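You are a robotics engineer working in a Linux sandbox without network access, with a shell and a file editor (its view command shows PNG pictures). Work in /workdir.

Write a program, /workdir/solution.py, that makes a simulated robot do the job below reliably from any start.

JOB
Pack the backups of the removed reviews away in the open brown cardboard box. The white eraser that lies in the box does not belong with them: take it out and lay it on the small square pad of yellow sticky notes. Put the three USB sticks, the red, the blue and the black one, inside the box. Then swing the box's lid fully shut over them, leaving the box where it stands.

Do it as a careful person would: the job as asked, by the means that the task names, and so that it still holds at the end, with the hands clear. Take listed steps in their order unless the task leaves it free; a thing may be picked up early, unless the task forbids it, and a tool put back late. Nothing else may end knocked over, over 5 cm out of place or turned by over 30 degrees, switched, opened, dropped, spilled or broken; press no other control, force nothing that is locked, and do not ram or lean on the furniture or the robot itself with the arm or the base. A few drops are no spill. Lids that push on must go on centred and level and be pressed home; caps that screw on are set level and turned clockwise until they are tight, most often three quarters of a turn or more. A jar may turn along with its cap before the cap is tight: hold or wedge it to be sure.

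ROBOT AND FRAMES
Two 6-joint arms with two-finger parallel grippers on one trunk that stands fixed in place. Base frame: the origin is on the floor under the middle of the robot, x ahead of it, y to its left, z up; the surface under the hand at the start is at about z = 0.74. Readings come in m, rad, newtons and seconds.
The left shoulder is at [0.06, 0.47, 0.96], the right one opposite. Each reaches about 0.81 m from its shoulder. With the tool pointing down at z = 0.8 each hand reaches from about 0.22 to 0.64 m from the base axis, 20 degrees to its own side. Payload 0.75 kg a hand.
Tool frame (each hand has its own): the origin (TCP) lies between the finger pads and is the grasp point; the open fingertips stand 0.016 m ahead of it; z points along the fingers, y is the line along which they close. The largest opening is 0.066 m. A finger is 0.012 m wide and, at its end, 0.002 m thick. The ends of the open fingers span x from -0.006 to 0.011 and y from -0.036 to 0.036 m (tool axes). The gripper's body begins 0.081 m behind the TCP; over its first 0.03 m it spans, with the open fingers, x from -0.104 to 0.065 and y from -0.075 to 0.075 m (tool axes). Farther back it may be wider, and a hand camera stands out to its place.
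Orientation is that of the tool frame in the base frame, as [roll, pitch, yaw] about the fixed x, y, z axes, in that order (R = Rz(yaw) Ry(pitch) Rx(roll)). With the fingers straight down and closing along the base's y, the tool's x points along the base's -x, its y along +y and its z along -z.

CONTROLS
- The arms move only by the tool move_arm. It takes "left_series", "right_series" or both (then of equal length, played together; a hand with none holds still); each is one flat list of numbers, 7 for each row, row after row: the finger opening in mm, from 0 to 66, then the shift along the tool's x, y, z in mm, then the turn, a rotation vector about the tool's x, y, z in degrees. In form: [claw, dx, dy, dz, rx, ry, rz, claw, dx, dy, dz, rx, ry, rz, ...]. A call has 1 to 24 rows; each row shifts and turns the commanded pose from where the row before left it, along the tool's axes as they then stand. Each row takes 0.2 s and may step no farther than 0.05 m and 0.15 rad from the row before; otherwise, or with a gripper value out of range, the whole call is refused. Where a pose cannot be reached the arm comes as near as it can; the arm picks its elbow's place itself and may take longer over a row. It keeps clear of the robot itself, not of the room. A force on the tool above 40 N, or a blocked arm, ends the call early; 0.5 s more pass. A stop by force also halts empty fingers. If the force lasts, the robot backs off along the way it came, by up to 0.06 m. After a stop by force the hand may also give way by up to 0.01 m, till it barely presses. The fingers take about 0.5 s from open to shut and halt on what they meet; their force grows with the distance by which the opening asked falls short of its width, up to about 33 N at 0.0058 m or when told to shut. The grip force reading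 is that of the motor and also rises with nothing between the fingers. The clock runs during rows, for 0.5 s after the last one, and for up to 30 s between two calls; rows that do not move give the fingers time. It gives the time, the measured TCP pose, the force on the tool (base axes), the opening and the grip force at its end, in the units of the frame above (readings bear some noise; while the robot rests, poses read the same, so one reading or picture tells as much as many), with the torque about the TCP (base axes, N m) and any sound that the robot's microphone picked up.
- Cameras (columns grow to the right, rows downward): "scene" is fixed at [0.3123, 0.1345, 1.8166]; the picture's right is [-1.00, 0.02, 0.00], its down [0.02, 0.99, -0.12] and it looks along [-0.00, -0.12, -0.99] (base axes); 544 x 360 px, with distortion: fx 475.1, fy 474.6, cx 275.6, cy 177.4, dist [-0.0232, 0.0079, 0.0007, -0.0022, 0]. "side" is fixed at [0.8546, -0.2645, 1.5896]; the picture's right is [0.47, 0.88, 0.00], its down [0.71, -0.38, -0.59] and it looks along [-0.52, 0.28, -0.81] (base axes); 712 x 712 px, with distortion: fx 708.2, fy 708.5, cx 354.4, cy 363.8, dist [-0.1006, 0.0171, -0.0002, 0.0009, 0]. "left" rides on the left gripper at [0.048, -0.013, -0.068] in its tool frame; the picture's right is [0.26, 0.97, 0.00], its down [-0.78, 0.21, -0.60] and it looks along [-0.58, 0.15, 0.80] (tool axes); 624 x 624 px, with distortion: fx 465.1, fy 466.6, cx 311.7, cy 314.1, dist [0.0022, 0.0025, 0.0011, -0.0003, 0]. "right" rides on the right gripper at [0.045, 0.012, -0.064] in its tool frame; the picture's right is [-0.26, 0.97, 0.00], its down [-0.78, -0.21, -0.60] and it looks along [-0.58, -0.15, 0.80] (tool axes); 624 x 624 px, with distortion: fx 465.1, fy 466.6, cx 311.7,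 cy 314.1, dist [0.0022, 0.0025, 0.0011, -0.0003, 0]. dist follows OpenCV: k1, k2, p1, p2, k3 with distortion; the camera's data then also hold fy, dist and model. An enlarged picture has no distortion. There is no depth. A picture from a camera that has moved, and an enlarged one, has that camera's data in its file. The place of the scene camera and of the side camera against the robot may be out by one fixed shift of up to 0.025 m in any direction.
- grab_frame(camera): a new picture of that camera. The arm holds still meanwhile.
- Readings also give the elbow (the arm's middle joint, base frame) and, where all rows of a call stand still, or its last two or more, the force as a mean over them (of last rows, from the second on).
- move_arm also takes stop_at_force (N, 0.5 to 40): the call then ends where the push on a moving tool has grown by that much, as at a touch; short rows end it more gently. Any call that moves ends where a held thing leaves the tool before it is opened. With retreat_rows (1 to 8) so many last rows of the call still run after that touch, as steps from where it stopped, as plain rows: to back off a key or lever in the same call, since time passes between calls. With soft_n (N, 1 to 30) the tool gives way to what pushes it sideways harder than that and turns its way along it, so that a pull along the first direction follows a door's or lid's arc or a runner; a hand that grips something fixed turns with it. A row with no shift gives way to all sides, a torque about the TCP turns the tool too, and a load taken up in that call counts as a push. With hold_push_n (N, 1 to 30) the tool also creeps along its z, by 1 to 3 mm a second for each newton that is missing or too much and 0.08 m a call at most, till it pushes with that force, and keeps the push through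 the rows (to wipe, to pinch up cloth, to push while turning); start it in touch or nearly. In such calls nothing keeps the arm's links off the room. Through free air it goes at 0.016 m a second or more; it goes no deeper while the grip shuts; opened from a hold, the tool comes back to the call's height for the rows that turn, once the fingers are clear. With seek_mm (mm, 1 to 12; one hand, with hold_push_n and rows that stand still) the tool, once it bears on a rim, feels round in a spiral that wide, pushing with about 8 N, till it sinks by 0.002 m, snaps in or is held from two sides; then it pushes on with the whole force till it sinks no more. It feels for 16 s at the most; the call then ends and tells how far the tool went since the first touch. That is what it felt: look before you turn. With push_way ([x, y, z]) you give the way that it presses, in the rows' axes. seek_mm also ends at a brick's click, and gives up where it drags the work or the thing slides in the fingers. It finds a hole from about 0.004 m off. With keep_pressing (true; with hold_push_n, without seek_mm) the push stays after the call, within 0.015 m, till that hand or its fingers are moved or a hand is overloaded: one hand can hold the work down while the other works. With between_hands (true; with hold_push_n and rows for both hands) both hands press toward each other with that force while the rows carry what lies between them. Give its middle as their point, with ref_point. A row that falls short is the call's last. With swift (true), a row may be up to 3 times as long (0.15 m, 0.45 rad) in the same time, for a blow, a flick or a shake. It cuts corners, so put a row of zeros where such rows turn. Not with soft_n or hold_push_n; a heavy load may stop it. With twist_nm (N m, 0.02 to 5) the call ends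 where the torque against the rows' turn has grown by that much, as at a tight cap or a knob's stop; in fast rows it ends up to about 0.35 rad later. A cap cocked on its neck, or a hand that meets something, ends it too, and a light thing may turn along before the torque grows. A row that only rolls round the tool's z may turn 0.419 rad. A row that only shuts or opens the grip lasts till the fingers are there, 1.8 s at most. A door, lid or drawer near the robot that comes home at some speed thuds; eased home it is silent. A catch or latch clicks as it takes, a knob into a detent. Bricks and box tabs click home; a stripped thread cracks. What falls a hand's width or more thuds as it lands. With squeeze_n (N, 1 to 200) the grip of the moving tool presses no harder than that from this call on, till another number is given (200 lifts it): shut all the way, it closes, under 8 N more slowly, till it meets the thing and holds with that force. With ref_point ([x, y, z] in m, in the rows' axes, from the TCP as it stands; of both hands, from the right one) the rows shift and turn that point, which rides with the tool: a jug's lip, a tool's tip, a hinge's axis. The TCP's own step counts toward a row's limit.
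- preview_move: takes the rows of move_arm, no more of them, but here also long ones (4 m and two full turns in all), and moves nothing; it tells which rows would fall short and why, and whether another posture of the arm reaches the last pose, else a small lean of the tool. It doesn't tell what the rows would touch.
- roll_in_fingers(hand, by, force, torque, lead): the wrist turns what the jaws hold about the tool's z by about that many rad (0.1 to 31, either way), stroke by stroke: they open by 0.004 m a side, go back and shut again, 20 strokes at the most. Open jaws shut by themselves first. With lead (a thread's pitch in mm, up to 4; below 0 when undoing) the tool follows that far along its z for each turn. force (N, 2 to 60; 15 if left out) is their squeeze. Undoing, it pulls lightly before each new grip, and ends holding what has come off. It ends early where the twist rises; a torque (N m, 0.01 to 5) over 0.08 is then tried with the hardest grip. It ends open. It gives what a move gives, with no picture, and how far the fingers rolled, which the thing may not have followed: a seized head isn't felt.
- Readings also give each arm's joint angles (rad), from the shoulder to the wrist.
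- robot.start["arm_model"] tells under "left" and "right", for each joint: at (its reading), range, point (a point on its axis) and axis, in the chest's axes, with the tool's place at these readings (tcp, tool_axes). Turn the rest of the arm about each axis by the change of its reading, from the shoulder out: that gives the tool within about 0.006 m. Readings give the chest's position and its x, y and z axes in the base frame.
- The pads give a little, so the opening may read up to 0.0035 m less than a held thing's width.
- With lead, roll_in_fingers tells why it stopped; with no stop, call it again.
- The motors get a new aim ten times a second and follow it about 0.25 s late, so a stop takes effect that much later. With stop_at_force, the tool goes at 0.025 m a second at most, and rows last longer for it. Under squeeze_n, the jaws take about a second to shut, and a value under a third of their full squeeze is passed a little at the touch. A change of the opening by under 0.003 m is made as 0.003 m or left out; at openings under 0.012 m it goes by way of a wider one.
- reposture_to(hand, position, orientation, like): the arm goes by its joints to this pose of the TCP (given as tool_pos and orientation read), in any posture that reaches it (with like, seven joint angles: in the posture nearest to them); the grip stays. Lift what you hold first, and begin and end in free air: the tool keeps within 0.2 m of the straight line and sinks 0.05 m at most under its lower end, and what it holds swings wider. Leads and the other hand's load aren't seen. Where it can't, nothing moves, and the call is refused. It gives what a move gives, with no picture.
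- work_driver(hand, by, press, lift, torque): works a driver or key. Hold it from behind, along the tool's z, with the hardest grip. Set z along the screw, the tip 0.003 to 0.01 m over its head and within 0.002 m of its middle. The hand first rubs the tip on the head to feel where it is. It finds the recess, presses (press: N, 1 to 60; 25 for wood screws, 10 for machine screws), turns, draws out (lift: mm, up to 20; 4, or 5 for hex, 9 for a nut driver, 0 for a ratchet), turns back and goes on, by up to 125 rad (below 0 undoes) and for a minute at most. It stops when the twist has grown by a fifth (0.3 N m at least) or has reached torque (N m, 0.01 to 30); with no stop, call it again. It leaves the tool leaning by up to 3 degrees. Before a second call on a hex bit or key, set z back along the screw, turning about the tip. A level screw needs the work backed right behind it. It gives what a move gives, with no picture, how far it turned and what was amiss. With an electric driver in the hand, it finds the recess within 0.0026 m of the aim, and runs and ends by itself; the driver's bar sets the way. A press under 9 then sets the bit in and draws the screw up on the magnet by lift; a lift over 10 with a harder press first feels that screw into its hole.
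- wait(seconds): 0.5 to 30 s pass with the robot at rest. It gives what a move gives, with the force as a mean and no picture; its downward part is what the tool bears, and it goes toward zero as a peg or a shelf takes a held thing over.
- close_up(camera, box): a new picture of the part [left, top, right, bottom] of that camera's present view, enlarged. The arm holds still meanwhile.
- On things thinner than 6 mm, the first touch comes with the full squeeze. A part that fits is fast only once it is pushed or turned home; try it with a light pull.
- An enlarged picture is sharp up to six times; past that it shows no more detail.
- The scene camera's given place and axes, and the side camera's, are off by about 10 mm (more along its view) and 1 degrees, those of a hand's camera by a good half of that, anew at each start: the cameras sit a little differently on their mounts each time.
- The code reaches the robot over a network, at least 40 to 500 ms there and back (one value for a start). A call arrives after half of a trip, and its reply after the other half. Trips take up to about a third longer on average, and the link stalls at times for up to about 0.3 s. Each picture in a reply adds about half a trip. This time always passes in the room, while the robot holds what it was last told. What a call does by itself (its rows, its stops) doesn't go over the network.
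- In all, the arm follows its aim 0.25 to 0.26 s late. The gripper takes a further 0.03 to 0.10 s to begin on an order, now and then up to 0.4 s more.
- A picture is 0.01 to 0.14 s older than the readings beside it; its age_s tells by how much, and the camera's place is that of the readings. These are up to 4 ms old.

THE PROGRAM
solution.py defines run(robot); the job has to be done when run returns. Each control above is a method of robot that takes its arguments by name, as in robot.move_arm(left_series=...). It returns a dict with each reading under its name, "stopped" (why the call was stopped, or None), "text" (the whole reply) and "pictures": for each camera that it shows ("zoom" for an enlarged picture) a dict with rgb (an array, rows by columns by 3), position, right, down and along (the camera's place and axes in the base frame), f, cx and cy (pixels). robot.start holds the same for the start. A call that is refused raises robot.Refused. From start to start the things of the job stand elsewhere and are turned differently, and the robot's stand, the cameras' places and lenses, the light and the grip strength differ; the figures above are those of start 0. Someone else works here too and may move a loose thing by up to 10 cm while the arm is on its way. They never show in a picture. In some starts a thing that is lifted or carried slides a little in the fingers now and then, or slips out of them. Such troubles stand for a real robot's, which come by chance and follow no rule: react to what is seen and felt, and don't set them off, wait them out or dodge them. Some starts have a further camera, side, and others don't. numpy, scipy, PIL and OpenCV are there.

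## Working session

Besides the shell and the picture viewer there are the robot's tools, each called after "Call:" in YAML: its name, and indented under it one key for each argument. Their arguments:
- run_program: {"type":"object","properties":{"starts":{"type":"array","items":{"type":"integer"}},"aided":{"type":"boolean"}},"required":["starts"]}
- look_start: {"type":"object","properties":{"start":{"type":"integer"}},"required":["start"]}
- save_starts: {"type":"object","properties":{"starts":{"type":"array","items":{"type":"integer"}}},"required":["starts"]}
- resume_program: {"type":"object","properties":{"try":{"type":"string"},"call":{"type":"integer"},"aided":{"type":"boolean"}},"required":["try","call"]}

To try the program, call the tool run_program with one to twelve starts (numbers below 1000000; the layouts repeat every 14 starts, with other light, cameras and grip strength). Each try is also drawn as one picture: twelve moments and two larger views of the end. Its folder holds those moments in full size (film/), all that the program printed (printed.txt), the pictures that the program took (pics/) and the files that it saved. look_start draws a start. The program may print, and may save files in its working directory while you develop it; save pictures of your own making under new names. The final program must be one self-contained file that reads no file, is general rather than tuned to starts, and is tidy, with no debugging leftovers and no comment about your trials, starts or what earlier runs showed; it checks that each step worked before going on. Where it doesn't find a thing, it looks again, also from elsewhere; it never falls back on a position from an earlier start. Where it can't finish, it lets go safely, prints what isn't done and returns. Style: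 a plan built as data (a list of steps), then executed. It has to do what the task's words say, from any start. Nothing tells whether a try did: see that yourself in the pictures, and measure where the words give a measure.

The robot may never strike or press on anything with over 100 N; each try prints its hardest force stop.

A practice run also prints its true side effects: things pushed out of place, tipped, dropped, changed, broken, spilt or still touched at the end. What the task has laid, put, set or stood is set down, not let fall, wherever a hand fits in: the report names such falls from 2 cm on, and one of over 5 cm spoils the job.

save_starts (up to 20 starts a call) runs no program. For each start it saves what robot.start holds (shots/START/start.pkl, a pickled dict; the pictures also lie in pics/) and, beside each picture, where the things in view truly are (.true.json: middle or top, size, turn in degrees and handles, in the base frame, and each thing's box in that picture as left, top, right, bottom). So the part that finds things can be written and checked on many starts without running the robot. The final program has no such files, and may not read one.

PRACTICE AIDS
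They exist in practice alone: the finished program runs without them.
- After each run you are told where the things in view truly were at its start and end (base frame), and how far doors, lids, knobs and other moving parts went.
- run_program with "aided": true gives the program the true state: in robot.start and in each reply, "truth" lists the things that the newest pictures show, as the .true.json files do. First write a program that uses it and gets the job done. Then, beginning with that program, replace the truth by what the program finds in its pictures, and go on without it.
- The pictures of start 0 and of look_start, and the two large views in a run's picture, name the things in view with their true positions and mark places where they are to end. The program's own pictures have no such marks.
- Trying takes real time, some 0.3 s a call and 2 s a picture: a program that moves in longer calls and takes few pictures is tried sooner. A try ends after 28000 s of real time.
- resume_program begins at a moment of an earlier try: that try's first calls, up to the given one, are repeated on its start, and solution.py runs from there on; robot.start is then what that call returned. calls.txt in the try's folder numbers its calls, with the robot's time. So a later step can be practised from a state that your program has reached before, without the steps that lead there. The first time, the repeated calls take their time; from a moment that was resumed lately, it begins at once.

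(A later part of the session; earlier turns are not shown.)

```bash
cd /workdir && cat src/30_world.py
```

```text
# ---------------------------------------------------------------- what is known

# Standard deviations of: joint offsets, the shift and turn of the arm's foot, those of the hand.
ARM_ERROR = np.r_[0.02, 0.015, 0.02, 0.04, 0.045, 0.05, [0.005] * 3, [0.006] * 3, [0.0025] * 3, [0.005] * 3]
FIXED_CAMERA_ERROR = np.r_[0.015, 0.015, 0.02, [0.018] * 3]
MOUNT_ERROR = np.r_[[0.005] * 3, [0.006] * 3]
PICTURE_ERROR = np.r_[[0.0005] * 3, [0.002] * 3]


class World:
    """A Kalman filter over the errors of arms and cameras and the places of the things.

    A thing's state is x, y, yaw and, for the box, the lid's angle, else the height of its foot.
    """

    def __init__(self, start):
        self.mean, self.cov, self.slots = np.zeros(0), np.zeros((0, 0)), {}
        self.chain = {hand: Chain(start, hand) for hand in HANDS}
        self.fixed = [camera for camera in ("scene", "side") if camera in start["pictures"]]
        self.cast, self.read_mount, self.mount, self.mounted = {}, {}, {}, set()
        self.reserved = {}    # stick: the place kept free for it, in the box's frame
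        for camera, picture in start["pictures"].items():
            view = View(camera, picture)
            self.cast[camera] = view.cast
            if camera in HANDS:
                self.read_mount[camera] = self.mount[camera] = inverse(read_tool(start, camera)) @ view.read
                self.begin(camera, np.zeros(18), ARM_ERROR)
            else:
                self.begin(camera, np.zeros(6), FIXED_CAMERA_ERROR)

    def begin(self, name, mean, sigma):
        """Starts the estimate of something afresh."""
        if name not in self.slots:
            self.slots[name] = len(self.mean) + np.arange(len(mean))
            self.mean, self.cov = np.r_[self.mean, mean], np.pad(self.cov, (0, len(mean)))
        slot = self.slots[name]
        self.mean[slot], self.cov[slot, :], self.cov[:, slot] = mean, 0, 0
        self.loosen(name, sigma)

    def loosen(self, name, sigma):
        self.cov[self.slots[name], self.slots[name]] += np.square(sigma)

    def lay(self, name, frame):
        """Notes that a thing was let go of at about this pose, where it may rest on another."""
        floor = self.floor_at(frame[:3, 3], name)
        raised = max(frame[2, 3] - DESK - floor - 0.002, 0)
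        state = (*frame[:2, 3], np.arctan2(frame[1, 0], frame[0, 0]), floor + raised)
        self.begin(name, state, (0.008, 0.008, 0.15, 0.0005 + raised))

    def set_lid(self, angle):
        self.mean[self.slots["box"][3]] = angle

    def copy(self):
        twin = copy.copy(self)
        twin.mean, twin.cov, twin.slots = self.mean.copy(), self.cov.copy(), dict(self.slots)
        return twin

    def restore(self, twin):
        self.mean, self.cov, self.slots = twin.mean.copy(), twin.cov.copy(), dict(twin.slots)

    def forget(self, name):
        self.slots.pop(name, None)

    def __contains__(self, name):
        return name in self.slots

    def __getitem__(self, name):
        return self.mean[self.slots[name]].copy()

    def frame(self, name, state=None):
        """The pose of a thing's foot."""
        x, y, yaw, last = self[name] if state is None else state
        return pose((x, y, DESK if name == "box" else DESK + last), about(2, yaw))

    def corners(self, name, state=None, block=None):
        """The corners of a thing's blocks."""
        state = self[name] if state is None else state
        points = core(name) if block is None else block
        if name == "box":
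            points = np.vstack([points, apply(lid_frame(state[3]), np.vstack([cuboid(*LID), cuboid(*FLAP)]))])
        return apply(self.frame(name, state), points)

    def in_box(self, point, margin=0.0):
        local = apply(inverse(self.frame("box")), [(*point[:2], DESK)])[0]
        return bool((np.abs(local[:2]) < np.array(SIZE["box"][:2]) / 2 - margin).all())

    def covered(self, name):
        """Whether a stick lies in the box with another one over it."""
        others = [self[other] for other in STICKS if other != name and other in self]
        return name in STICKS and self.in_box(self[name]) and any(length(other[:2] - self[name][:2]) < 0.03 for other in others)

    def foot(self, hand, error):
        shoulder = self.chain[hand].shoulder
        return pose(shoulder) @ shift(error[6:12]) @ pose(-shoulder)

    def true_tool(self, hand, read, error=None):
        """Where the tool truly is when it reads so."""
        chain, error = self.chain[hand], self[hand] if error is None else error
        q = chain.solve(read)
        plain, offset = chain.tool(np.stack([q, q + error[:6]]))
        return self.foot(hand, error) @ offset @ inverse(plain) @ read @ shift(error[12:])

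    def joints(self, hand, tool):
        """The joint angles, as they would read, at which the tool truly has these poses."""
        error = self[hand]
        return self.chain[hand].solve(inverse(self.foot(hand, error)) @ tool @ inverse(shift(error[12:]))) - error[:6]

    def links(self, hand, q):
        """True poses of forearm, wrist link and tool at these joint readings."""
        error = self[hand]
        fore, palm, tool = (self.foot(hand, error) @ link for link in self.chain[hand].links(q + error[:6]))
        return fore, palm, tool @ shift(error[12:])

    def strain(self, hand, q):
        """How far joint readings lie outside the arm's good range, as read or in truth."""
        chain = self.chain[hand]
        return np.maximum(chain.strain(q), chain.strain(q + self[hand][:6] * (0, 0, 1, 0, 0, 0)))

    def camera(self, view, error=None):
        """The true pose of the camera that took a picture."""
        name = view.camera
        if name in HANDS:
            return self.true_tool(name, view.read @ inverse(self.read_mount[name]), error) @ self.mount[name]
        return view.read @ shift(self[name] if error is None else error)

    def pixels(self, view, name, state=None, block=None):
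        return view.project(apply(inverse(self.camera(view)), self.corners(name, state, block)), ROUNDING[name])

    def fit_mount(self, view, opening):
        """Finds where a hand's camera sits from the outline of the fingers."""
        def draw(error):
            return view.project(apply(inverse(self.read_mount[view.camera] @ shift(error)), finger_corners(opening)))

        evidence, first = view.evidence("fingers"), draw(np.zeros(6))
        first = first + best_shift(evidence, first, 80)[0]
        fit = fit_outline(view, evidence, draw, np.zeros(6), np.diag(MOUNT_ERROR ** 2), first, 40)
        if fit.fitting >= 60:
            self.mount[view.camera] = self.read_mount[view.camera] @ shift(fit.mean)
            self.mounted.add(view.camera)
        LOG("mount", view.camera, fit.fitting, fit.mean)  #DEV

    def evidence(self, view, name, inside):
        """The thing's evidence, without what the box hides of things inside or outside it."""
        if name == "box" or "box" not in self:
            return view.evidence(name)
        box = self.pixels(view, "box")
        hidden = view.paint(box[1:] if inside else box)
        if inside:
            hidden |= 1 - view.paint(box[:1, 1::2])
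        reach = 3 + 2 * int(min(extent(box) / 60, 8))
        return view.evidence(name, not inside) * (cv2.dilate(hidden, np.ones((reach, reach), np.uint8)) == 0)

    def floor_at(self, point, name):
        """The height over the desk of what a thing at this point lies on."""
        if "box" in self and self.in_box(point):
            return FLOOR
        if name != "pad" and "pad" in self and length(point[:2] - self["pad"][:2]) < SIZE["pad"][0] / 2:
            return SIZE["pad"][2]
        return 0.0

    def candidates(self, view, name):
        """States, each with a score, at which the picture has a patch of the thing's colour and size."""
        cells, found = np.moveaxis(np.mgrid[0.19:0.7:CELL, -0.56:0.6:CELL], 0, -1), []
        for inside in (False, True):
            height = np.full(cells.shape[:2], DESK + inside * FLOOR + 0.7 * SIZE[name][2])
            pixels = view.pixel(apply(inverse(self.camera(view)), np.dstack([cells, height])))
            plan = cv2.remap(self.evidence(view, name, inside), np.float32(pixels), None, cv2.INTER_LINEAR)
            found += [(np.r_[cells[cell], yaw, self.floor_at(cells[cell], name)], score)
                      for cell, yaw, score in likely_places(plan, SIZE[name]) if self.in_box(cells[cell]) == inside]
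        return found

    def spot(self, view, name, near=None, possible=None):
        """Looks for a small thing wherever it is possible, and rather near a point.  Tells whether it is in the picture."""
        ranked = [(score - (0 if near is None else length(state[:2] - near[:2])), state)
                  for state, score in self.candidates(view, name) if possible is None or possible(state)]
        for _, state in sorted(ranked, key=lambda entry: -entry[0])[:4]:
            kept = self.copy()
            self.begin(name, state, (0.02, 0.02, 0.3, 0.0005))
            if self.fuse_thing(view, name, 0.62):
                return True
            self.restore(kept)
        return False

    def best_cover(self, view, name):
        """The state near its estimate at which a small thing covers its colour best, and the share of it that has it."""
        evidence, options = self.evidence(view, name, self.in_box(self[name])), []
        for twist in np.linspace(-0.3, 0.3, 7):
            state = self[name] + (0, 0, twist, 0)
            parts = self.pixels(view, name, state)
            offset, amount = best_shift(evidence, parts, 0.35 * extent(parts) + 3)
            state[:2] += view.on_desk(self.camera(view), parts, offset, state[3] + SIZE[name][2] / 2)
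            options.append((amount * (1 - 0.1 * abs(twist)), state, parts + offset))
        _, state, parts = max(options, key=lambda option: option[0])
        return state, (evidence[view.paint(parts) > 0] > 0).sum() / cv2.contourArea(cv2.convexHull(np.float32(parts[0])))

    def fuse_thing(self, view, name, needed=0.5):
        """Takes in a small thing's outline, sought from where its colour is.

        A stick's dark plug may pass for its body, and of the eraser only the top may look white.
        """
        state, share = self.best_cover(view, name)
        ahead, block = np.array([np.cos(state[2]), np.sin(state[2]), 0, 0]), core(name)
        trials = [(state, block)]
        if name in STICKS:
            trials += [(state + slide * ahead, block) for slide in (-PLUG / 2, PLUG / 2)]
        if name == "eraser":
            trials.append((state, np.c_[block[:, :2], np.full(8, block[:, 2].max())]))
        starts = [(block, self.pixels(view, name, state, block)) for state, block in trials]
        LOG("cover", name, "%.2f" % share)  #DEV
        return share > needed - 0.1 and self.fuse(view, name, starts, int(4 + extent(starts[0][1]) / 16), needed)

    def changed_at(self, first, latest, name, state):
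        """False if two pictures of a fixed camera both show a thing's place, and show it alike."""
        place = cv2.dilate(latest.paint(self.pixels(latest, name, state)), np.ones((7, 7), np.uint8)) > 0
        shown = place & (latest.paint(self.pixels(latest, "box")) == 0) & (latest.hidden == 0)
        change = cv2.GaussianBlur(np.log(latest.image.mean(2) / first.image.mean(2)), (0, 0), 1.2)
        return shown.sum() < 0.5 * place.sum() + 50 or np.ptp(change[shown]) > 0.09

    def box_guesses(self, views, lids):
        """A few unlike states of the box that cover the brown best in all the pictures; the first gives their place."""
        point, scored, guesses = self.brown_spot(views[0]), [], []
        camera = self.camera(views[0])
        for yaw, lid in itertools.product(np.radians(np.arange(0, 360, 6)), lids if point is not None else ()):
            state, score = np.r_[point[:2], yaw, lid], 0.0
            for view in views:
                parts = self.pixels(view, "box", state)
                offset, cover = best_shift(view.evidence("box"), parts, 0.22 * view.lens[0, 0])
                score += cover / max(np.maximum(view.evidence("box"), 0).sum(), 1000)
                if view is views[0]:
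                    state[:2] += view.on_desk(camera, parts, offset, 0.09)
            scored.append((score, state))
        for _, state in sorted(scored, key=lambda entry: -entry[0]):
            if len(guesses) < 3 and all(length(wrap(state[2:] - guess[2:])) > 0.6 for guess in guesses):
                guesses.append(state)
        return guesses

    def brown_spot(self, view):
        """The middle of the largest patch of cardboard within reach, or None."""
        _, _, stats, middles = cv2.connectedComponentsWithStats(np.uint8(view.evidence("box") > 0.3))
        camera = self.camera(view)
        for k in 1 + np.argsort(-stats[1:, cv2.CC_STAT_AREA])[:5]:
            point = view.on_level(camera, middles[k], DESK + 0.08)[0]
            area = stats[k, cv2.CC_STAT_AREA] * (length(point - camera[:3, 3]) / view.lens[0, 0]) ** 2
            if area > 0.006 and within_reach(point):
                return point
        return None

    def fuse_box(self, view, span=0):
        """Takes in the box's outline, which may lie up to span pixels from where it is expected."""
        first = self.pixels(view, "box")
        if span:
            first = first + best_shift(view.evidence("box"), first, span)[0]
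        return self.fuse(view, "box", [(None, first)], 24 if view.camera in HANDS else 8)

    def box_misfit(self, view):
        """The share of the box's picture that disagrees with its estimate, but for a thin rim."""
        evidence, mask = view.evidence("box"), view.paint(self.pixels(view, "box"))
        rim = np.ones((11 if view.camera in HANDS else 5,) * 2, np.uint8)
        ring = cv2.dilate(mask, rim, iterations=12) > cv2.dilate(mask, rim)
        wrong = (evidence[cv2.erode(mask, rim) > 0] < -0.5).sum() + (evidence[ring] > 0.5).sum()
        return wrong / max((evidence[mask > 0] != 0).sum(), 0.04 * mask.size if view.camera in HANDS else 500)

    def fuse(self, view, name, starts, span, needed=0.5):
        """Fits a thing's outline in a picture and takes it in.  Tells whether the needed share of it agreed.

        Each of the starts is a block for the thing's shape and the parts at which to begin; the best fit counts.
        """
        slots = np.r_[self.slots[view.camera], self.slots[name]]
        count = len(self.slots[view.camera])
        lookup = {}

        def draw(block, x):
            key = x[:count].tobytes()
            if key not in lookup:
                lookup[key] = self.camera(view, x[:count])
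            corners = self.corners(name, x[count:-6], block)
            return view.project(apply(inverse(lookup[key] @ shift(x[-6:])), corners), ROUNDING[name])

        mean, prior = np.r_[self.mean[slots], np.zeros(6)], self.cov[np.ix_(slots, slots)]
        cov = np.diag(np.r_[np.zeros(len(slots)), PICTURE_ERROR ** 2])
        cov[:-6, :-6] = prior
        evidence = self.evidence(view, name, self.in_box(self[name]))
        fits = [fit_outline(view, evidence, functools.partial(draw, block), mean, cov, first, span) for block, first in starts]
        fit = max(fits, key=lambda fit: fit.fitting)
        LOG("fuse", view.camera, name, *fit[2:4], round(fit.chi_square, 1))  #DEV
        if fit.fitting < max(14, needed * fit.visible) or fit.chi_square > 40:
            return False
        gain = np.linalg.solve(prior + 1e-12 * np.eye(len(slots)), self.cov[slots]).T
        self.mean += gain @ (fit.mean - mean)[:-6]
        self.cov -= gain @ (prior - fit.cov[:-6, :-6]) @ gain.T
        self.cov = (self.cov + self.cov.T) / 2
        return True


def read_tool(reply, hand):
    return pose(reply[hand + "_tool_pos"], Rotation.from_euler("xyz", reply[hand + "_orientation"]).as_matrix())


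def within_reach(point):
    return 0.15 < point[0] < 0.72 and abs(point[1]) < 0.62


def nearest_hand(point):
    return "left" if point[1] > 0 else "right"


def other_hand(hand):
    return HANDS[1 - HANDS.index(hand)]
```

```bash
cd /workdir && cat runs/014_start67/log.txt | cut -c1-220 | head -150
```

```text
[0] ===== find the box and the things
[10] mount left 94 [ 0.0049  0.0017 -0.0021 -0.0047  0.002  -0.0091]
[10] fuse left box 93 90 0.7
[10] fuse scene box 70 65 6.0
[10] fuse side box 54 68 1.3
[10] path 2 short 0.0000 trials 0
[12] fuse left box 96 96 0.2
[12] path 2 short 0.0000 trials 0
[16] fuse left box 122 125 0.8
[16] path 2 short 0.0000 trials 0
[23] fuse left box 92 92 0.7
[23] path 2 short 0.0000 trials 0
[26] fuse left box 101 111 3.2
[26] cover pad 1.04
[26] fuse scene pad 68 68 4.2
[26] cover eraser 0.96
[26] fuse scene eraser 44 44 0.0
[26] cover red stick 1.06
[26] fuse scene red stick 28 28 0.1
[26] cover blue stick 1.13
[26] fuse scene blue stick 26 26 0.3
[26] cover black stick 0.89
[26] fuse scene black stick 20 19 0.0
[26]     right [0. 0. 0. 0. 0. 0.] sd [0.02  0.015 0.02  0.04  0.045 0.05 ]
[26]     left [ 0.0155 -0.0009  0.0015 -0.023   0.0177  0.0014] sd [0.0109 0.01   0.0111 0.0051 0.0055 0.0095]
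[26]     box [  0.427    0.0196 260.6867   1.8387] sd [0.0053 0.005  0.0096 0.0057]
[26]     pad [0.5442 0.1816 1.3871 0.0001] sd [0.0058 0.0059 0.0193 0.0005]
[26]     eraser [ 0.417  -0.016  96.4988  0.004 ] sd [0.006  0.0057 0.0255 0.0005]
[26]     red stick [  0.3046   0.2982 133.5838   0.    ] sd [0.0062 0.0058 0.0374 0.0005]
[26]     blue stick [  0.4878  -0.2773 139.197    0.    ] sd [0.0074 0.0065 0.0444 0.0005]
[26]     black stick [  0.4633  -0.1253 136.2046   0.    ] sd [0.0065 0.0059 0.0579 0.0005]
[26] ===== look at the pad
[26] path 2 short 0.0000 trials 0
[32] cover pad 1.00
[32] fuse left pad 79 79 3.6
[32] ===== lay the eraser on the pad
[32] route left 10.9 0.1 [0.0062 0.0081 0.0653 0.0698] [0.0557 0.0517 0.0781 1.    ]
[32] put eraser left pad 10.911478932005828 [-0.98   -0.0023 -0.     -0.2164  0.1589 -0.0914  0.0101 -0.0084  0.0033] [0.0062 0.0081 0.0653 0.0698]
[32] path 3 short 0.0000 trials 91
[40] fuse left box 92 97 2.7
[40] check box left True misfit 0.056
[40] cover eraser 1.00
[40] fuse left eraser 43 59 1.0
[40] strayed 0.004703620843215793
[42] settle 0 [0.4 0.8 0.8] [0. 0. 0. 0. 0. 0.]
[52] settle 4 [-0.8 -0.7 -0.5] [-0.  4. -2. -3. -2.  6.]
[52] cover eraser 1.01
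[52] fuse left eraser 58 76 2.6
[52] strayed 0.000543589212199357
[54] settle 0 [ 0.2 -0.6  0.2] [-0.  4. -2. -3. -2.  6.]
[56] touch [ 0.8 -2.   1.2] [-13.5  17.2   5.9]
[56] down [ 0.8 -2.   1.2] [-13.5  17.2   5.9]
[57] gripped 0.021
[60] grip eraser 66 72 2.5 [ 0.0006 -0.     -0.0029 -0.0058 -0.007   0.0113]
[60] down [0.     0.     1.8419 0.004  0.0051 0.002  0.0031 0.    ] [0.0584 0.0556 0.0723 1.    ]
[60] path 4 short 0.0000 trials 91
[67] grip eraser 55 72 0.3 [-0.      0.0002 -0.     -0.0006  0.0042 -0.0093]
[67] fuse left box 19 21 0.6
[67] check box left True misfit 0.000
[67] cover pad 0.33
[67] rough pad 0.33
[67] PROBLEM the pad is not where it was
[70] path 2 short 0.0000 trials 0
[75] fuse scene box 66 71 1.0
[75] check box scene True misfit 0.000
[75] path 2 short 0.0000 trials 0
[80] grip eraser 38 72 2.3 [-0.0006 -0.0003 -0.0012 -0.009  -0.1085  0.0114]
[80] path 2 short 0.0000 trials 0
[82] grip eraser 39 72 0.9 [-0.     -0.0004  0.     -0.0054 -0.0034  0.0145]
[82] path 2 short 0.0000 trials 0
[84] grip eraser 33 69 6.9 [ 0.0008 -0.0005  0.0022  0.0072  0.2108  0.0168]
[84] path 2 short 0.0000 trials 0
[87] grip eraser 62 72 0.4 [-0.0001 -0.0003 -0.     -0.0021 -0.0039  0.0095]
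[87] cover pad 0.82
[87] fuse left pad 57 61 0.5
[87] down [0.     0.     1.8821 0.0038 0.0051 0.0016 0.0031 0.    ] [0.0591 0.0569 0.0726 1.    ]
[87] path 3 short 0.0000 trials 91
[95] grip eraser 59 72 0.4 [ 0.0001  0.0001 -0.0001  0.0031  0.0042 -0.0118]
[95] fuse left box 21 22 0.1
[95] check box left True misfit 0.000
[95] cover pad 0.37
[95] rough pad 0.37
[95] PROBLEM the pad is not where it was
[98] path 2 short 0.0000 trials 0
[103] fuse scene box 63 65 0.6
[103] check box scene True misfit 0.001
[103] path 2 short 0.0000 trials 0
[108] grip eraser 36 73 1.9 [-0.0007 -0.0002 -0.0011 -0.0073 -0.1121  0.0075]
[108] path 2 short 0.0000 trials 0
[109] grip eraser 38 72 0.2 [-0.0002 -0.0002  0.0002 -0.0005 -0.0136  0.0065]
[109] path 2 short 0.0000 trials 0
[112] grip eraser 35 70 5.9 [ 0.0006 -0.0002  0.0026  0.0032  0.2034  0.0051]
[112] path 2 short 0.0000 trials 0
[115] grip eraser 57 72 0.1 [-0.0001 -0.0001  0.     -0.0009 -0.0055  0.0048]
[115] cover pad 0.61
[115] fuse left pad 43 46 0.3
[115] down [0.     0.     1.8871 0.0036 0.005  0.0016 0.003  0.    ] [0.0594 0.0572 0.0724 1.    ]
[115] path 3 short 0.0000 trials 91
[123] grip eraser 55 72 0.3 [ 0.0001  0.0001 -0.      0.0011  0.0049 -0.0094]
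[123] fuse left box 21 22 0.1
[123] check box left True misfit 0.000
[123] cover pad 0.35
[123] rough pad 0.35
[123] PROBLEM the pad is not where it was
[126] path 2 short 0.0000 trials 0
[130] fuse scene box 64 59 0.6
[130] check box scene True misfit 0.003
[130] path 2 short 0.0000 trials 0
[135] grip eraser 39 73 2.0 [-0.0006 -0.0002 -0.0012 -0.0076 -0.11    0.0081]
[135] path 2 short 0.0000 trials 0
[137] grip eraser 37 72 0.3 [-0.0001 -0.0002  0.0002 -0.003  -0.0104  0.0079]
[137] path 2 short 0.0000 trials 0
[139] grip eraser 36 69 5.7 [ 0.0007 -0.      0.0024  0.0003  0.2046  0.0017]
[139] path 2 short 0.0000 trials 0
[142] grip eraser 57 72 0.1 [-0.0001 -0.0002 -0.     -0.0003 -0.0029  0.0057]
[142] path 2 short 0.0000 trials 0
[147] grip eraser 42 74 0.5 [ 0.0005  0.0002 -0.0002  0.002  -0.0123 -0.0122]
[147] path 2 short 0.0000 trials 0
[154] grip eraser 39 77 5.1 [-0.0002  0.0003 -0.0037  0.0068 -0.1035 -0.0119]
[154] cover pad 0.61
[154] fuse left pad 24 33 0.4
[154] down [0.     0.     1.8609 0.004  0.0053 0.002  0.003  0.    ] [0.0585 0.0557 0.0726 1.    ]
[154] path 2 short 0.0000 trials 0
[162] grip eraser 54 75 0.5 [ 0.0001  0.0002 -0.      0.0013 -0.0018 -0.0134]
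[162] fuse left box 21 21 0.1
[162] check box left True misfit 0.000
[162] cover pad 0.26
[162] rough pad 0.26
[162] PROBLEM the pad is not where it was
[165] path 2 short 0.0000 trials 0
[170] fuse scene box 65 59 0.6
[170] check box scene True misfit 0.003
[170] path 2 short 0.0000 trials 0
[174] grip eraser 37 73 1.3 [-0.0006 -0.0002 -0.0008 -0.0033 -0.0871  0.0087]
[174] path 2 short 0.0000 trials 0
[177] grip eraser 38 72 0.4 [-0.0002 -0.0002  0.0002 -0.0011 -0.0095  0.0099]
[177] path 2 short 0.0000 trials 0
[179] grip eraser 33 68 7.5 [ 0.0008 -0.0004  0.0021  0.0095  0.2196  0.0189]
[179] path 2 short 0.0000 trials 0
[182] grip eraser 57 73 0.0 [-0.0002 -0.0001  0.     -0.0029 -0.0006  0.0024]
[182] path 2 short 0.0000 trials 0
[186] grip eraser 42 74 0.1 [ 0.0005  0.0001 -0.0001 -0.001  -0.0168 -0.005 ]
[186] path 2 short 0.0000 trials 0
[193] grip eraser 35 75 4.8 [-0.0005  0.0001 -0.0031  0.0079 -0.1437 -0.007 ]
[193] cover pad 0.61
[193] fuse left pad 24 32 0.6
[193] down [0.     0.     1.8609 0.0039 0.0058 0.0021 0.0031 0.    ] [0.0584 0.0556 0.0722 1.    ]
[193] path 2 short 0.0000 trials 0
[201] grip eraser 54 73 0.2 [ 0.      0.0001 -0.0001 -0.0035  0.0011 -0.0068]
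[201] fuse left box 19 20 0.1
```

```bash
cd /workdir && cat src/20_vision.py; cat vw.py; cat src/dev.py; ls runs/014_start67 runs/014_start67/pics | head -40
```

```text
# ---------------------------------------------------------------- pictures

NEAR = 0.02
CELL = 0.002    # of the top view in which things are sought
CIRCLE = about(2, np.arange(16) * np.pi / 8)[:, 0, :2]


def desk_colour(rgb):
    """The colour of the white desk: that of the bright, nearly grey pixels."""
    pixels = rgb[::4, ::4].reshape(-1, 3) + 4.0
    level = pixels.mean(1)
    greyish = (level > np.percentile(level, 60)) & (pixels.max(1) < 1.35 * pixels.min(1))
    return np.median(pixels[greyish] if greyish.sum() > 50 else pixels, axis=0)


def paint(parts, shape):
    """A mask of convex parts, each given by pixels whose hull it is."""
    mask = np.zeros(shape, np.uint8)
    for part in np.clip(parts, -3e4, 3e4):
        cv2.fillConvexPoly(mask, cv2.convexHull(np.int32(part * 16)), 1, shift=4)
    return mask


class View:
    """One picture: the pose that its camera reports, its lens and its colours."""

    def __init__(self, camera, picture, cast=None):
        self.camera = camera
        axes = np.stack([picture["right"], picture["down"], picture["along"]], 1)
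        self.read = pose(picture["position"], Rotation.from_matrix(axes).as_matrix())
        focal = picture["f"], picture.get("fy", picture["f"])
        self.lens = np.array([[focal[0], 0, picture["cx"]], [0, focal[1], picture["cy"]], [0, 0, 1]])
        self.dist = np.array(picture.get("dist", np.zeros(5)), float)
        white = desk_colour(picture["rgb"])
        self.cast = white / white.mean() if cast is None else cast
        image = (cv2.GaussianBlur(picture["rgb"], (0, 0), 0.6) + np.float32(4)) / np.float32(self.cast)
        self.image = image / np.float32(max(np.percentile(image[::4, ::4].mean(2), 85), 150))
        self.size = np.array(image.shape[1::-1])
        self.scale = focal[0] * max(-self.read[2, 2], 0.5) / (self.read[2, 3] - DESK)    # pixels for a metre of desk
        self.hidden = np.zeros(image.shape[:2], np.uint8)
        self.evidence_cache = {}

    def project(self, corners, rounding=0.0):
        """For each block of eight corners in the camera's frame, pixels whose hull is its picture.

        A single block may be grown by rounding.  What lies behind the lens is cut off.
        """
        blocks = len(corners) // 8
        if rounding:
            x, y, z = corners.mean(0)
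            across = np.array([(z, 0, -x), (-x * y, x * x + z * z, -y * z)])
            corners = (corners + rounding * (CIRCLE @ (across / length(across)[:, None]))[:, None]).reshape(-1, 3)
        if corners[:, 2].min() < NEAR:
            index = np.arange(len(corners))
            neighbours = index[:, None] ^ (1, 2, 4)
            ahead = corners[neighbours[index, corners[neighbours, 2].argmax(1)]]
            share = np.clip((NEAR - corners[:, 2]) / np.maximum(ahead[:, 2] - corners[:, 2], 1e-6), 0, 1)
            corners = corners + share[:, None] * (ahead - corners)
        return self.pixel(corners).reshape(blocks, -1, 2)

    def pixel(self, points):
        """Where points in the camera's frame appear."""
        x, y = np.moveaxis(points[..., :2] / np.maximum(points[..., 2:], NEAR), -1, 0)
        k1, k2, p1, p2 = self.dist[:4]
        r2 = x * x + y * y
        near = r2 < 1.5
        gain = 1 + near * (k1 * r2 + k2 * r2 * r2)
        u = x * gain + near * (2 * p1 * x * y + p2 * (r2 + 2 * x * x))
        v = y * gain + near * (p1 * (r2 + 2 * y * y) + 2 * p2 * x * y)
        return np.stack([u, v], -1) * self.lens.diagonal()[:2] + self.lens[:2, 2]

    def on_level(self, camera, pixels, height):
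        """Where the rays through the pixels meet a level plane."""
        rays = cv2.undistortPoints(np.asarray(pixels, float).reshape(-1, 1, 2), self.lens, self.dist)[:, 0]
        rays = np.c_[rays, np.ones(len(rays))] @ camera[:3, :3].T
        return camera[:3, 3] + rays * (height - camera[2, 3]) / np.minimum(rays[:, 2:], -1e-3)

    def on_desk(self, camera, parts, offset, height):
        """The move, so high over the desk, that shifts the parts by offset pixels."""
        return np.diff(self.on_level(camera, parts.mean((0, 1)) + np.outer((0, 1), offset), DESK + height), axis=0)[0, :2]

    def paint(self, parts):
        return paint(parts, self.hidden.shape)

    def hide(self, corners, margin):
        """Masks convex parts given in the camera's frame, and so many pixels round them."""
        self.hidden |= cv2.dilate(self.paint(self.project(corners)), np.ones((margin, margin), np.uint8))

    def morph(self, image, operation, width):
        """Closes or opens an image by a square of that width on the desk."""
        return cv2.morphologyEx(image, operation, np.ones((3 + 2 * int(self.scale * width / 2),) * 2, np.uint8))

    def relief(self, blue):
        """Over 0 where something narrow stands out bright from the shade round it."""
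        bright = self.morph(np.log(blue) + 9 * self.hidden, cv2.MORPH_CLOSE, 0.002)
        return (bright - self.morph(bright, cv2.MORPH_OPEN, 0.03) - 0.05) / 0.025

    def evidence(self, name, on_desk=True):
        """For each pixel: 1 where it has the thing's colour, -1 where not, 0 where it cannot be told.

        On the white desk, the eraser and the black stick have to be told by their brightness as well.
        """
        if (name, on_desk) not in self.evidence_cache:
            red, green, blue = np.moveaxis(self.image, 2, 0)
            warm, gold, level = np.log(red / green), np.log(green / blue), (red + green + blue) / 3
            brown = np.minimum(np.minimum((warm - 0.12) / 0.07, (gold - 0.17) / 0.09), (gold - 0.55 * warm) / 0.05)
            murk = 5 * np.maximum(0.2 - level, 0)
            tests = {
                "box": lambda: [brown],
                "pad": lambda: [(gold - 0.17) / 0.08, (0.14 + 0.05 * gold - warm) / 0.04, (level - 0.35) / 0.1],
                "eraser": lambda: [(0.24 - gold) / 0.08, (gold + 0.15) / 0.05, (0.3 - warm) / 0.1,
                                   (level - 0.24) / 0.08] + [self.relief(blue)] * on_desk,
                "red stick": lambda: [(warm - 0.33) / 0.15, (0.55 * warm - gold) / 0.08],
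                "blue stick": lambda: [(-gold - 0.16) / 0.08, (0.05 - warm) / 0.08],
                "black stick": lambda: [((0.5 if on_desk else 0.85) - level) / 0.12, (0.26 + murk - gold) / 0.08,
                                        (gold + 0.2 + murk / 3) / 0.08, (0.3 + murk / 2 - warm) / 0.1],
                "fingers": lambda: [(0.45 - level) / 0.2, np.maximum(-brown, (0.22 - level) / 0.05)],
            }
            found = np.clip(np.min(tests[name](), axis=0), -1, 1)
            if name == "box":
                found[(level < 0.15) | ((level < 0.42) & (found < 0))] = 0
            elif name != "fingers":
                found = self.morph(found, cv2.MORPH_CLOSE, 0.002)    # covers the lettering
            self.evidence_cache[name, on_desk] = found
        return np.float32(self.evidence_cache[name, on_desk] * (self.hidden == 0))


def extent(parts):
    return np.ptp(parts.reshape(-1, 2), axis=0).max()


def outline(parts):
    """Points along the outline of a union of convex parts, with their normals and the ends of their edges."""
    corners, spacing, rows = parts.reshape(-1, 2), np.clip(extent(parts) / 25, 1.5, 8), []
    hulls = [cv2.convexHull(np.float32(part), returnPoints=False)[:, 0] + k * len(part) for k, part in enumerate(parts)]
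    for hull in hulls:
        others = [np.float32(corners[other]) for other in hulls if other is not hull]
        for i, j in zip(hull, np.roll(hull, -1)):
            edge = corners[j] - corners[i]
            count = int(min(length(edge) / spacing + 0.25, 80))
            normal = np.array([edge[1], -edge[0]]) / max(length(edge), 1e-6)
            normal *= np.sign(normal @ (corners[i] - corners[hull].mean(0)))
            for point in corners[i] + np.outer(np.arange(count) + 0.5, edge) / max(count, 1):
                if all(cv2.pointPolygonTest(other, tuple(point + 2 * normal), False) < 0 for other in others):
                    rows.append((*point, *normal, i, j))
    rows = np.array(rows).reshape(-1, 6)
    return rows[:, :2], rows[:, 2:4], rows[:, 4:].astype(int)


def across_edges(image, points, normals, steps):
    """The image's values so many pixels outward from each of the points."""
    grid = np.float32(points[:, None] + np.asarray(steps)[:, None] * normals[:, None])
    return cv2.remap(image, grid[..., 0], grid[..., 1], cv2.INTER_LINEAR, borderValue=0)


def match_edges(view, evidence, parts, span):
    """Seeks the thing's edge up to span pixels across its expected outline: the sharpest step near where its colour ends."""
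    points, normals, ends = outline(parts)
    if not len(ends):
        return points, normals, ends
    width, slack = int(np.clip(span // 3, 3, 8)), int(np.clip(extent(parts) / 25, 1, 6))
    reach, steps = span + slack + width, np.arange(-span, span + 1)
    sums = np.cumsum(across_edges(evidence, points, normals, np.arange(-reach - 1, reach + 1)), axis=1)
    inside = (sums[:, width:-width - 1] - sums[:, :-2 * width - 1]) / width
    outside = (sums[:, width + 1:-width] - sums[:, 2 * width + 1:]) / width
    inside, outside = (cv2.dilate(side, np.ones((1, 2 * slack + 1), np.uint8))[:, slack:-slack] for side in (inside, outside))
    change = (inside + outside) * (inside > 0.35) * (outside > 0.35)
    profile = np.sqrt(across_edges(view.image, points, normals, np.arange(-span - 2, span + 3)))
    sharpness = length(profile[:, 4:] + profile[:, 3:-1] - profile[:, 1:-3] - profile[:, :-4])
    if len(parts) == 1:    # sheen and shade may blur a small thing's colour, but leave its edge sharp
        seen = across_edges(evidence, points, normals, np.arange(-span - 3, span + 4)) != 0
        change = np.maximum(change, 0.9 * (sharpness > 0.4) * seen[:, :-6] * seen[:, 6:])
    best = (change * np.sqrt(sharpness) * (1 - 0.3 * (steps / span) ** 2)).argmax(1)
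    points = points + normals * steps[best, None]
    profile = across_edges(view.image, points, normals, np.arange(-3, 4))
    contrast = profile[:, 0] - profile[:, -1]
    inner = np.einsum("nkc,nc->nk", profile - profile[:, -1:], contrast) / ((contrast ** 2).sum(1, keepdims=True) + 1e-6)
    points += normals * (np.clip(inner, 0, 1).sum(1, keepdims=True) - 3.5)
    good = (change[np.arange(len(best)), best] > 0.8) & (points > 4).all(1) & (points < view.size - 5).all(1)
    return points[good], normals[good], ends[good]


def count_visible(evidence, parts):
    """The number of outline points at which the picture can tell the thing from its ground."""
    points, normals, _ = outline(parts)
    if not len(points):
        return 0
    inside, outside = across_edges(evidence, points, normals, (-3, 3)).T
    return int(((inside != 0) & (outside != 0 if len(parts) == 1 else outside < 0)).sum())


def edge_errors(parts, matches):
    """How many pixels the model's edges lie outside the matched ones."""
    points, normals, ends = matches
    one, other = parts.reshape(-1, 2)[ends.T]
    across = (other - one)[:, ::-1] * (1, -1) / length(other - one)[:, None]
    return ((one - points) * across).sum(1) * np.sign((across * normals).sum(1))


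Fit = collections.namedtuple("Fit", "mean cov fitting visible chi_square")


def fit_outline(view, evidence, draw, mean, cov, parts, span):
    """Finds the parameters, of that prior mean and cov, for which draw() gives the outline in the picture.

    The search begins at the parts and goes span pixels far.
    The result also counts the outline's points that fit and those that could.
    """
    root = np.linalg.cholesky(cov + 1e-12 * np.eye(len(mean)))
    z, spans = np.zeros(len(mean)), [span]
    while spans[-1] > 4:
        spans.append(max(int(spans[-1] * 0.6), 4))
    for span in spans + [4]:
        matches = match_edges(view, evidence, parts, span)
        if len(matches[0]) < 8:
            return Fit(mean, cov, 0, 0, 0.0)
        errors = edge_errors(draw(mean + root @ z), matches)
        jacobian = np.stack([edge_errors(draw(mean + root @ (z + 1e-3 * e)), matches) - errors for e in np.eye(len(z))], 1) / 1e-3
        scale, weight = span / 5, np.ones(len(errors))
        noise = scale * max(1.0, len(errors) / 30) ** 0.5
        for _ in range(8):
            information = jacobian.T @ (jacobian * weight[:, None]) / noise ** 2 + np.eye(len(z))
            step = -np.linalg.solve(information, jacobian.T @ (weight * errors) / noise ** 2 + z)
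            weight = 1 / (1 + ((errors + jacobian @ step) / scale) ** 2)
        z = z + step
        parts = draw(mean + root @ z)
    fitting = int((np.abs(edge_errors(parts, matches)) < 1.5).sum())
    return Fit(mean + root @ z, root @ np.linalg.inv(information) @ root.T, fitting, count_visible(evidence, parts), z @ z)


def best_shift(evidence, parts, span):
    """The shift of at most span pixels at which the parts cover the most evidence, and that amount.

    Round a single part, a rim of the same colour counts against it.
    """
    scale = 0.25 if extent(parts) > 150 else 0.5 if extent(parts) > 50 else 1.0
    pad = int(span * scale)
    small = np.pad(cv2.resize(evidence, None, fx=scale, fy=scale, interpolation=cv2.INTER_AREA), pad)
    mask = np.float32(paint((parts + 0.5) * scale - 0.5 + pad, small.shape))
    if len(parts) == 1:
        mask = 2 * mask - cv2.dilate(mask, np.ones((5, 5), np.uint8))
    _, amount, _, place = cv2.minMaxLoc(cv2.matchTemplate(np.pad(small, pad), mask, cv2.TM_CCORR))
    return (np.array(place) - pad) / scale, amount / scale ** 2


def likely_places(plan, size):
    """Cells of a top view's evidence, with a yaw and a score, at which a patch of that size stands out.  Best first."""
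    offsets = np.moveaxis(np.mgrid[-30:31, -30:31], 0, -1) * CELL
    yaws, scores = np.arange(24) * np.pi / 24, []
    for yaw in yaws:
        beyond = (np.abs(offsets @ about(2, yaw)[:2, :2]) - np.array(size[:2]) / 2).max(-1)
        patch, rim = beyond < -0.001, (beyond > 0.002) & (beyond < 0.007)
        scores.append(cv2.filter2D(plan, -1, (patch / patch.sum() - rim / rim.sum()) / 2, borderType=cv2.BORDER_CONSTANT))
    best = np.max(scores, axis=0)
    peaks = np.argwhere((best > 0.5) & (best == cv2.dilate(best, np.ones((15, 15), np.uint8))))
    places = [((i, j), yaws[np.argmax([score[i, j] for score in scores])], best[i, j]) for i, j in peaks]
    return sorted(places, key=lambda place: -place[2])


def fit_grip(view, name, lens, grip):
    """The pose in the tool frame of a held thing, which may have slid or turned between the fingers."""
    def slid(x):
        return pose(TIP + x[:3], turn(x[3:])) @ pose(-TIP) @ grip

    def draw(x):
        return view.project(apply(lens @ slid(x), core(name)), ROUNDING[name])

    spread = np.diag(np.square([0.006, 0.0007, 0.002, 0.02, 0.1, 0.02]))
    fit = fit_outline(view, view.evidence(name, name in STICKS), draw, np.zeros(6), spread, draw(np.zeros(6)), 36)
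    LOG("grip", name, *fit[2:4], "%.1f" % fit.chi_square, fit.mean)  #DEV
    return slid(fit.mean) if fit.fitting > max(20, 0.6 * fit.visible) and fit.chi_square < 30 else grip

# usage: vw.py RUN out cols size idx...   (idx = call numbers of pictures; none = all)
from lib import *
import sys,glob,json,os
def load(run):
    V=pickle.load(open(run+'/views.pkl','rb'))
    if '009_' in run:V=[v for i,v in enumerate(V) if i==0 or not (v[0]==V[i-1][0] and np.array_equal(v[1],V[i-1][1]))]
    files=[f for f in sorted(glob.glob(run+'/pics/*.png')) if not os.path.basename(f).startswith('000') and 'zoom' not in f]
    st=pickle.load(open('shots/14/start.pkl','rb'));out={}
    for f,(cam,read,arms,wd,ld,t) in zip(files,V):
        assert cam in f,(cam,f)
        W=World.__new__(World);W.__dict__=dict(wd)
        if W.chain is None:W.chain={h:Chain(st,h) for h in HANDS}
        else:
            ch={}
            for h in HANDS:ch[h]=Chain.__new__(Chain);ch[h].__dict__=W.chain[h]
            W.chain=ch
        p=json.load(open(f[:-3]+'json'));p['rgb']=cv2.imread(f)[:,:,::-1].copy()
        v=View(cam,p,W.cast[cam]);v.rgb=p['rgb'];out[int(os.path.basename(f).split('_')[0])]=(v,W,arms,ld,t)
    return out
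def draw(im,u,c):
    for p in u:
        if len(p)>8:
            cv2.polylines(im,[cv2.convexHull(np.int32(np.clip(p,-1e4,1e4)*16))],True,c,1,cv2.LINE_AA,4);continue
        for i in range(8):
            for b in(1,2,4):
                if not i&b:cv2.line(im,tuple(np.int32(np.clip(p[i],-1e4,1e4)*16)),tuple(np.int32(np.clip(p[i+b],-1e4,1e4)*16)),c,1,cv2.LINE_AA,4)
if __name__=='__main__':
    D=load(sys.argv[1]);cols=int(sys.argv[3]);S=int(sys.argv[4]);ims=[]
    for i in ([int(a) for a in sys.argv[5:]] or D):
        v,W,arms,ld,t=D[i];k=S/v.size.max();im=cv2.resize(v.rgb[:,:,::-1],None,fx=k,fy=k,interpolation=cv2.INTER_AREA if k<1 else cv2.INTER_CUBIC)
        f=lambda u:(u+.5)*k-.5
        for n in SIZE:
            if n in W and n not in[l[0] for l in ld.values()]:
                if (apply(inverse(W.camera(v)),W.corners(n))[:,2]>0.01).all():draw(im,f(W.pixels(v,n)),(0,255,0) if n!='box' else (255,0,0))
        if v.camera in HANDS:
            M=inverse(W.mount[v.camera]);draw(im,f(v.project(apply(M,finger_corners(arms[v.camera][1])))),(0,0,255))
            if v.camera in ld:n,g=ld[v.camera][:2];draw(im,f(v.project(apply(M@g,core(n)),ROUNDING[n])),(255,0,255))
        cv2.putText(im,'%d %s %.0fs'%(i,v.camera,t),(5,20),0,.6,(0,0,255),2)
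        ims.append(cv2.copyMakeBorder(im,0,S-im.shape[0],0,S-im.shape[1],0))
    while len(ims)%cols:ims.append(ims[0]*0)
    cv2.imwrite(sys.argv[2],np.vstack([np.hstack(ims[i:i+cols]) for i in range(0,len(ims),cols)]))
import pickle, time, copy
np.set_printoptions(precision=4, suppress=True, linewidth=200)
VERBOSE = [True]
CLOCK = [0.0]
def LOG(*a):
    if VERBOSE[0]:
        with open('log.txt', 'a') as f: print('[%.0f]' % CLOCK[0], *a, file=f)
TRUTH = {}
def HOOK(arm, reply):
    CLOCK[0] = reply['clock']
    MOVES.append((arm.hand, arm.chain.solve(arm.aim), arm.q, arm.goal, arm.sense, arm.trim.copy(), arm.force, reply['clock'], arm.width))
    if reply['stopped']: LOG('STOPPED', reply['stopped'])
    extra = [l for l in reply['text'].splitlines() if not l.startswith(('left', 'right', 'chest', 'clock', 'truth', 'stopped', 'stops so far'))]
    if extra: LOG('TEXT', extra)

VIEWS = []
def SHOW(job, view):
    VIEWS.append((view.camera, view.read, {h: (a.read, a.width) for h, a in job.arms.items()}, job.world.copy(), dict(job.load), CLOCK[0]))
def REPORT(job):
    W = job.world
    for n in W.slots:
        if n in ('scene', 'side'): continue
        LOG('   ', n, W[n][:6] if n in HANDS else np.r_[W[n][:2], np.degrees(W[n][2]), W[n][3]], 'sd', np.sqrt(np.diag(W.cov)[W.slots[n]])[:6])
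MOVES = []
def lid_truth(job):
    r = job.robot.grab_frame(camera='scene'); SHOW(job, View('scene', r['pictures']['scene']))
    t = r.get('truth', [])
    t = t.get('things', t) if isinstance(t, dict) else t
    return [(x.get('now'), x['centre'], x.get('yaw'), x.get('tilt')) for x in t if x['name'] in ('box lid', 'cardboard box')]
def SAVE():
    pickle.dump(MOVES, open('moves.pkl', 'wb'))
    pickle.dump([(c, r, a, w.__dict__ | {'chain': {h: c.__dict__ for h, c in w.chain.items()}}, l, t) for c, r, a, w, l, t in VIEWS], open('views.pkl', 'wb'))
if 'run' in globals():
    _run = run
    def run(robot):
        try: _run(robot)
        finally:
            SAVE()
runs/014_start67:
calls.txt
film
film.png
log.txt
moves.pkl
pics
printed.txt
solution.py
views.pkl

runs/014_start67/pics:
000_left.json
000_left.png
000_right.json
000_right.png
000_scene.json
000_scene.png
000_side.json
000_side.png
004_scene.json
004_scene.png
005_side.json
005_side.png
007_left.json
007_left.png
010_left.json
010_left.png
012_left.json
012_left.png
016_left.json
016_left.png
018_left.json
018_left.png
021_left.json
021_left.png
025_left.json
025_left.png
037_left.json
037_left.png
```

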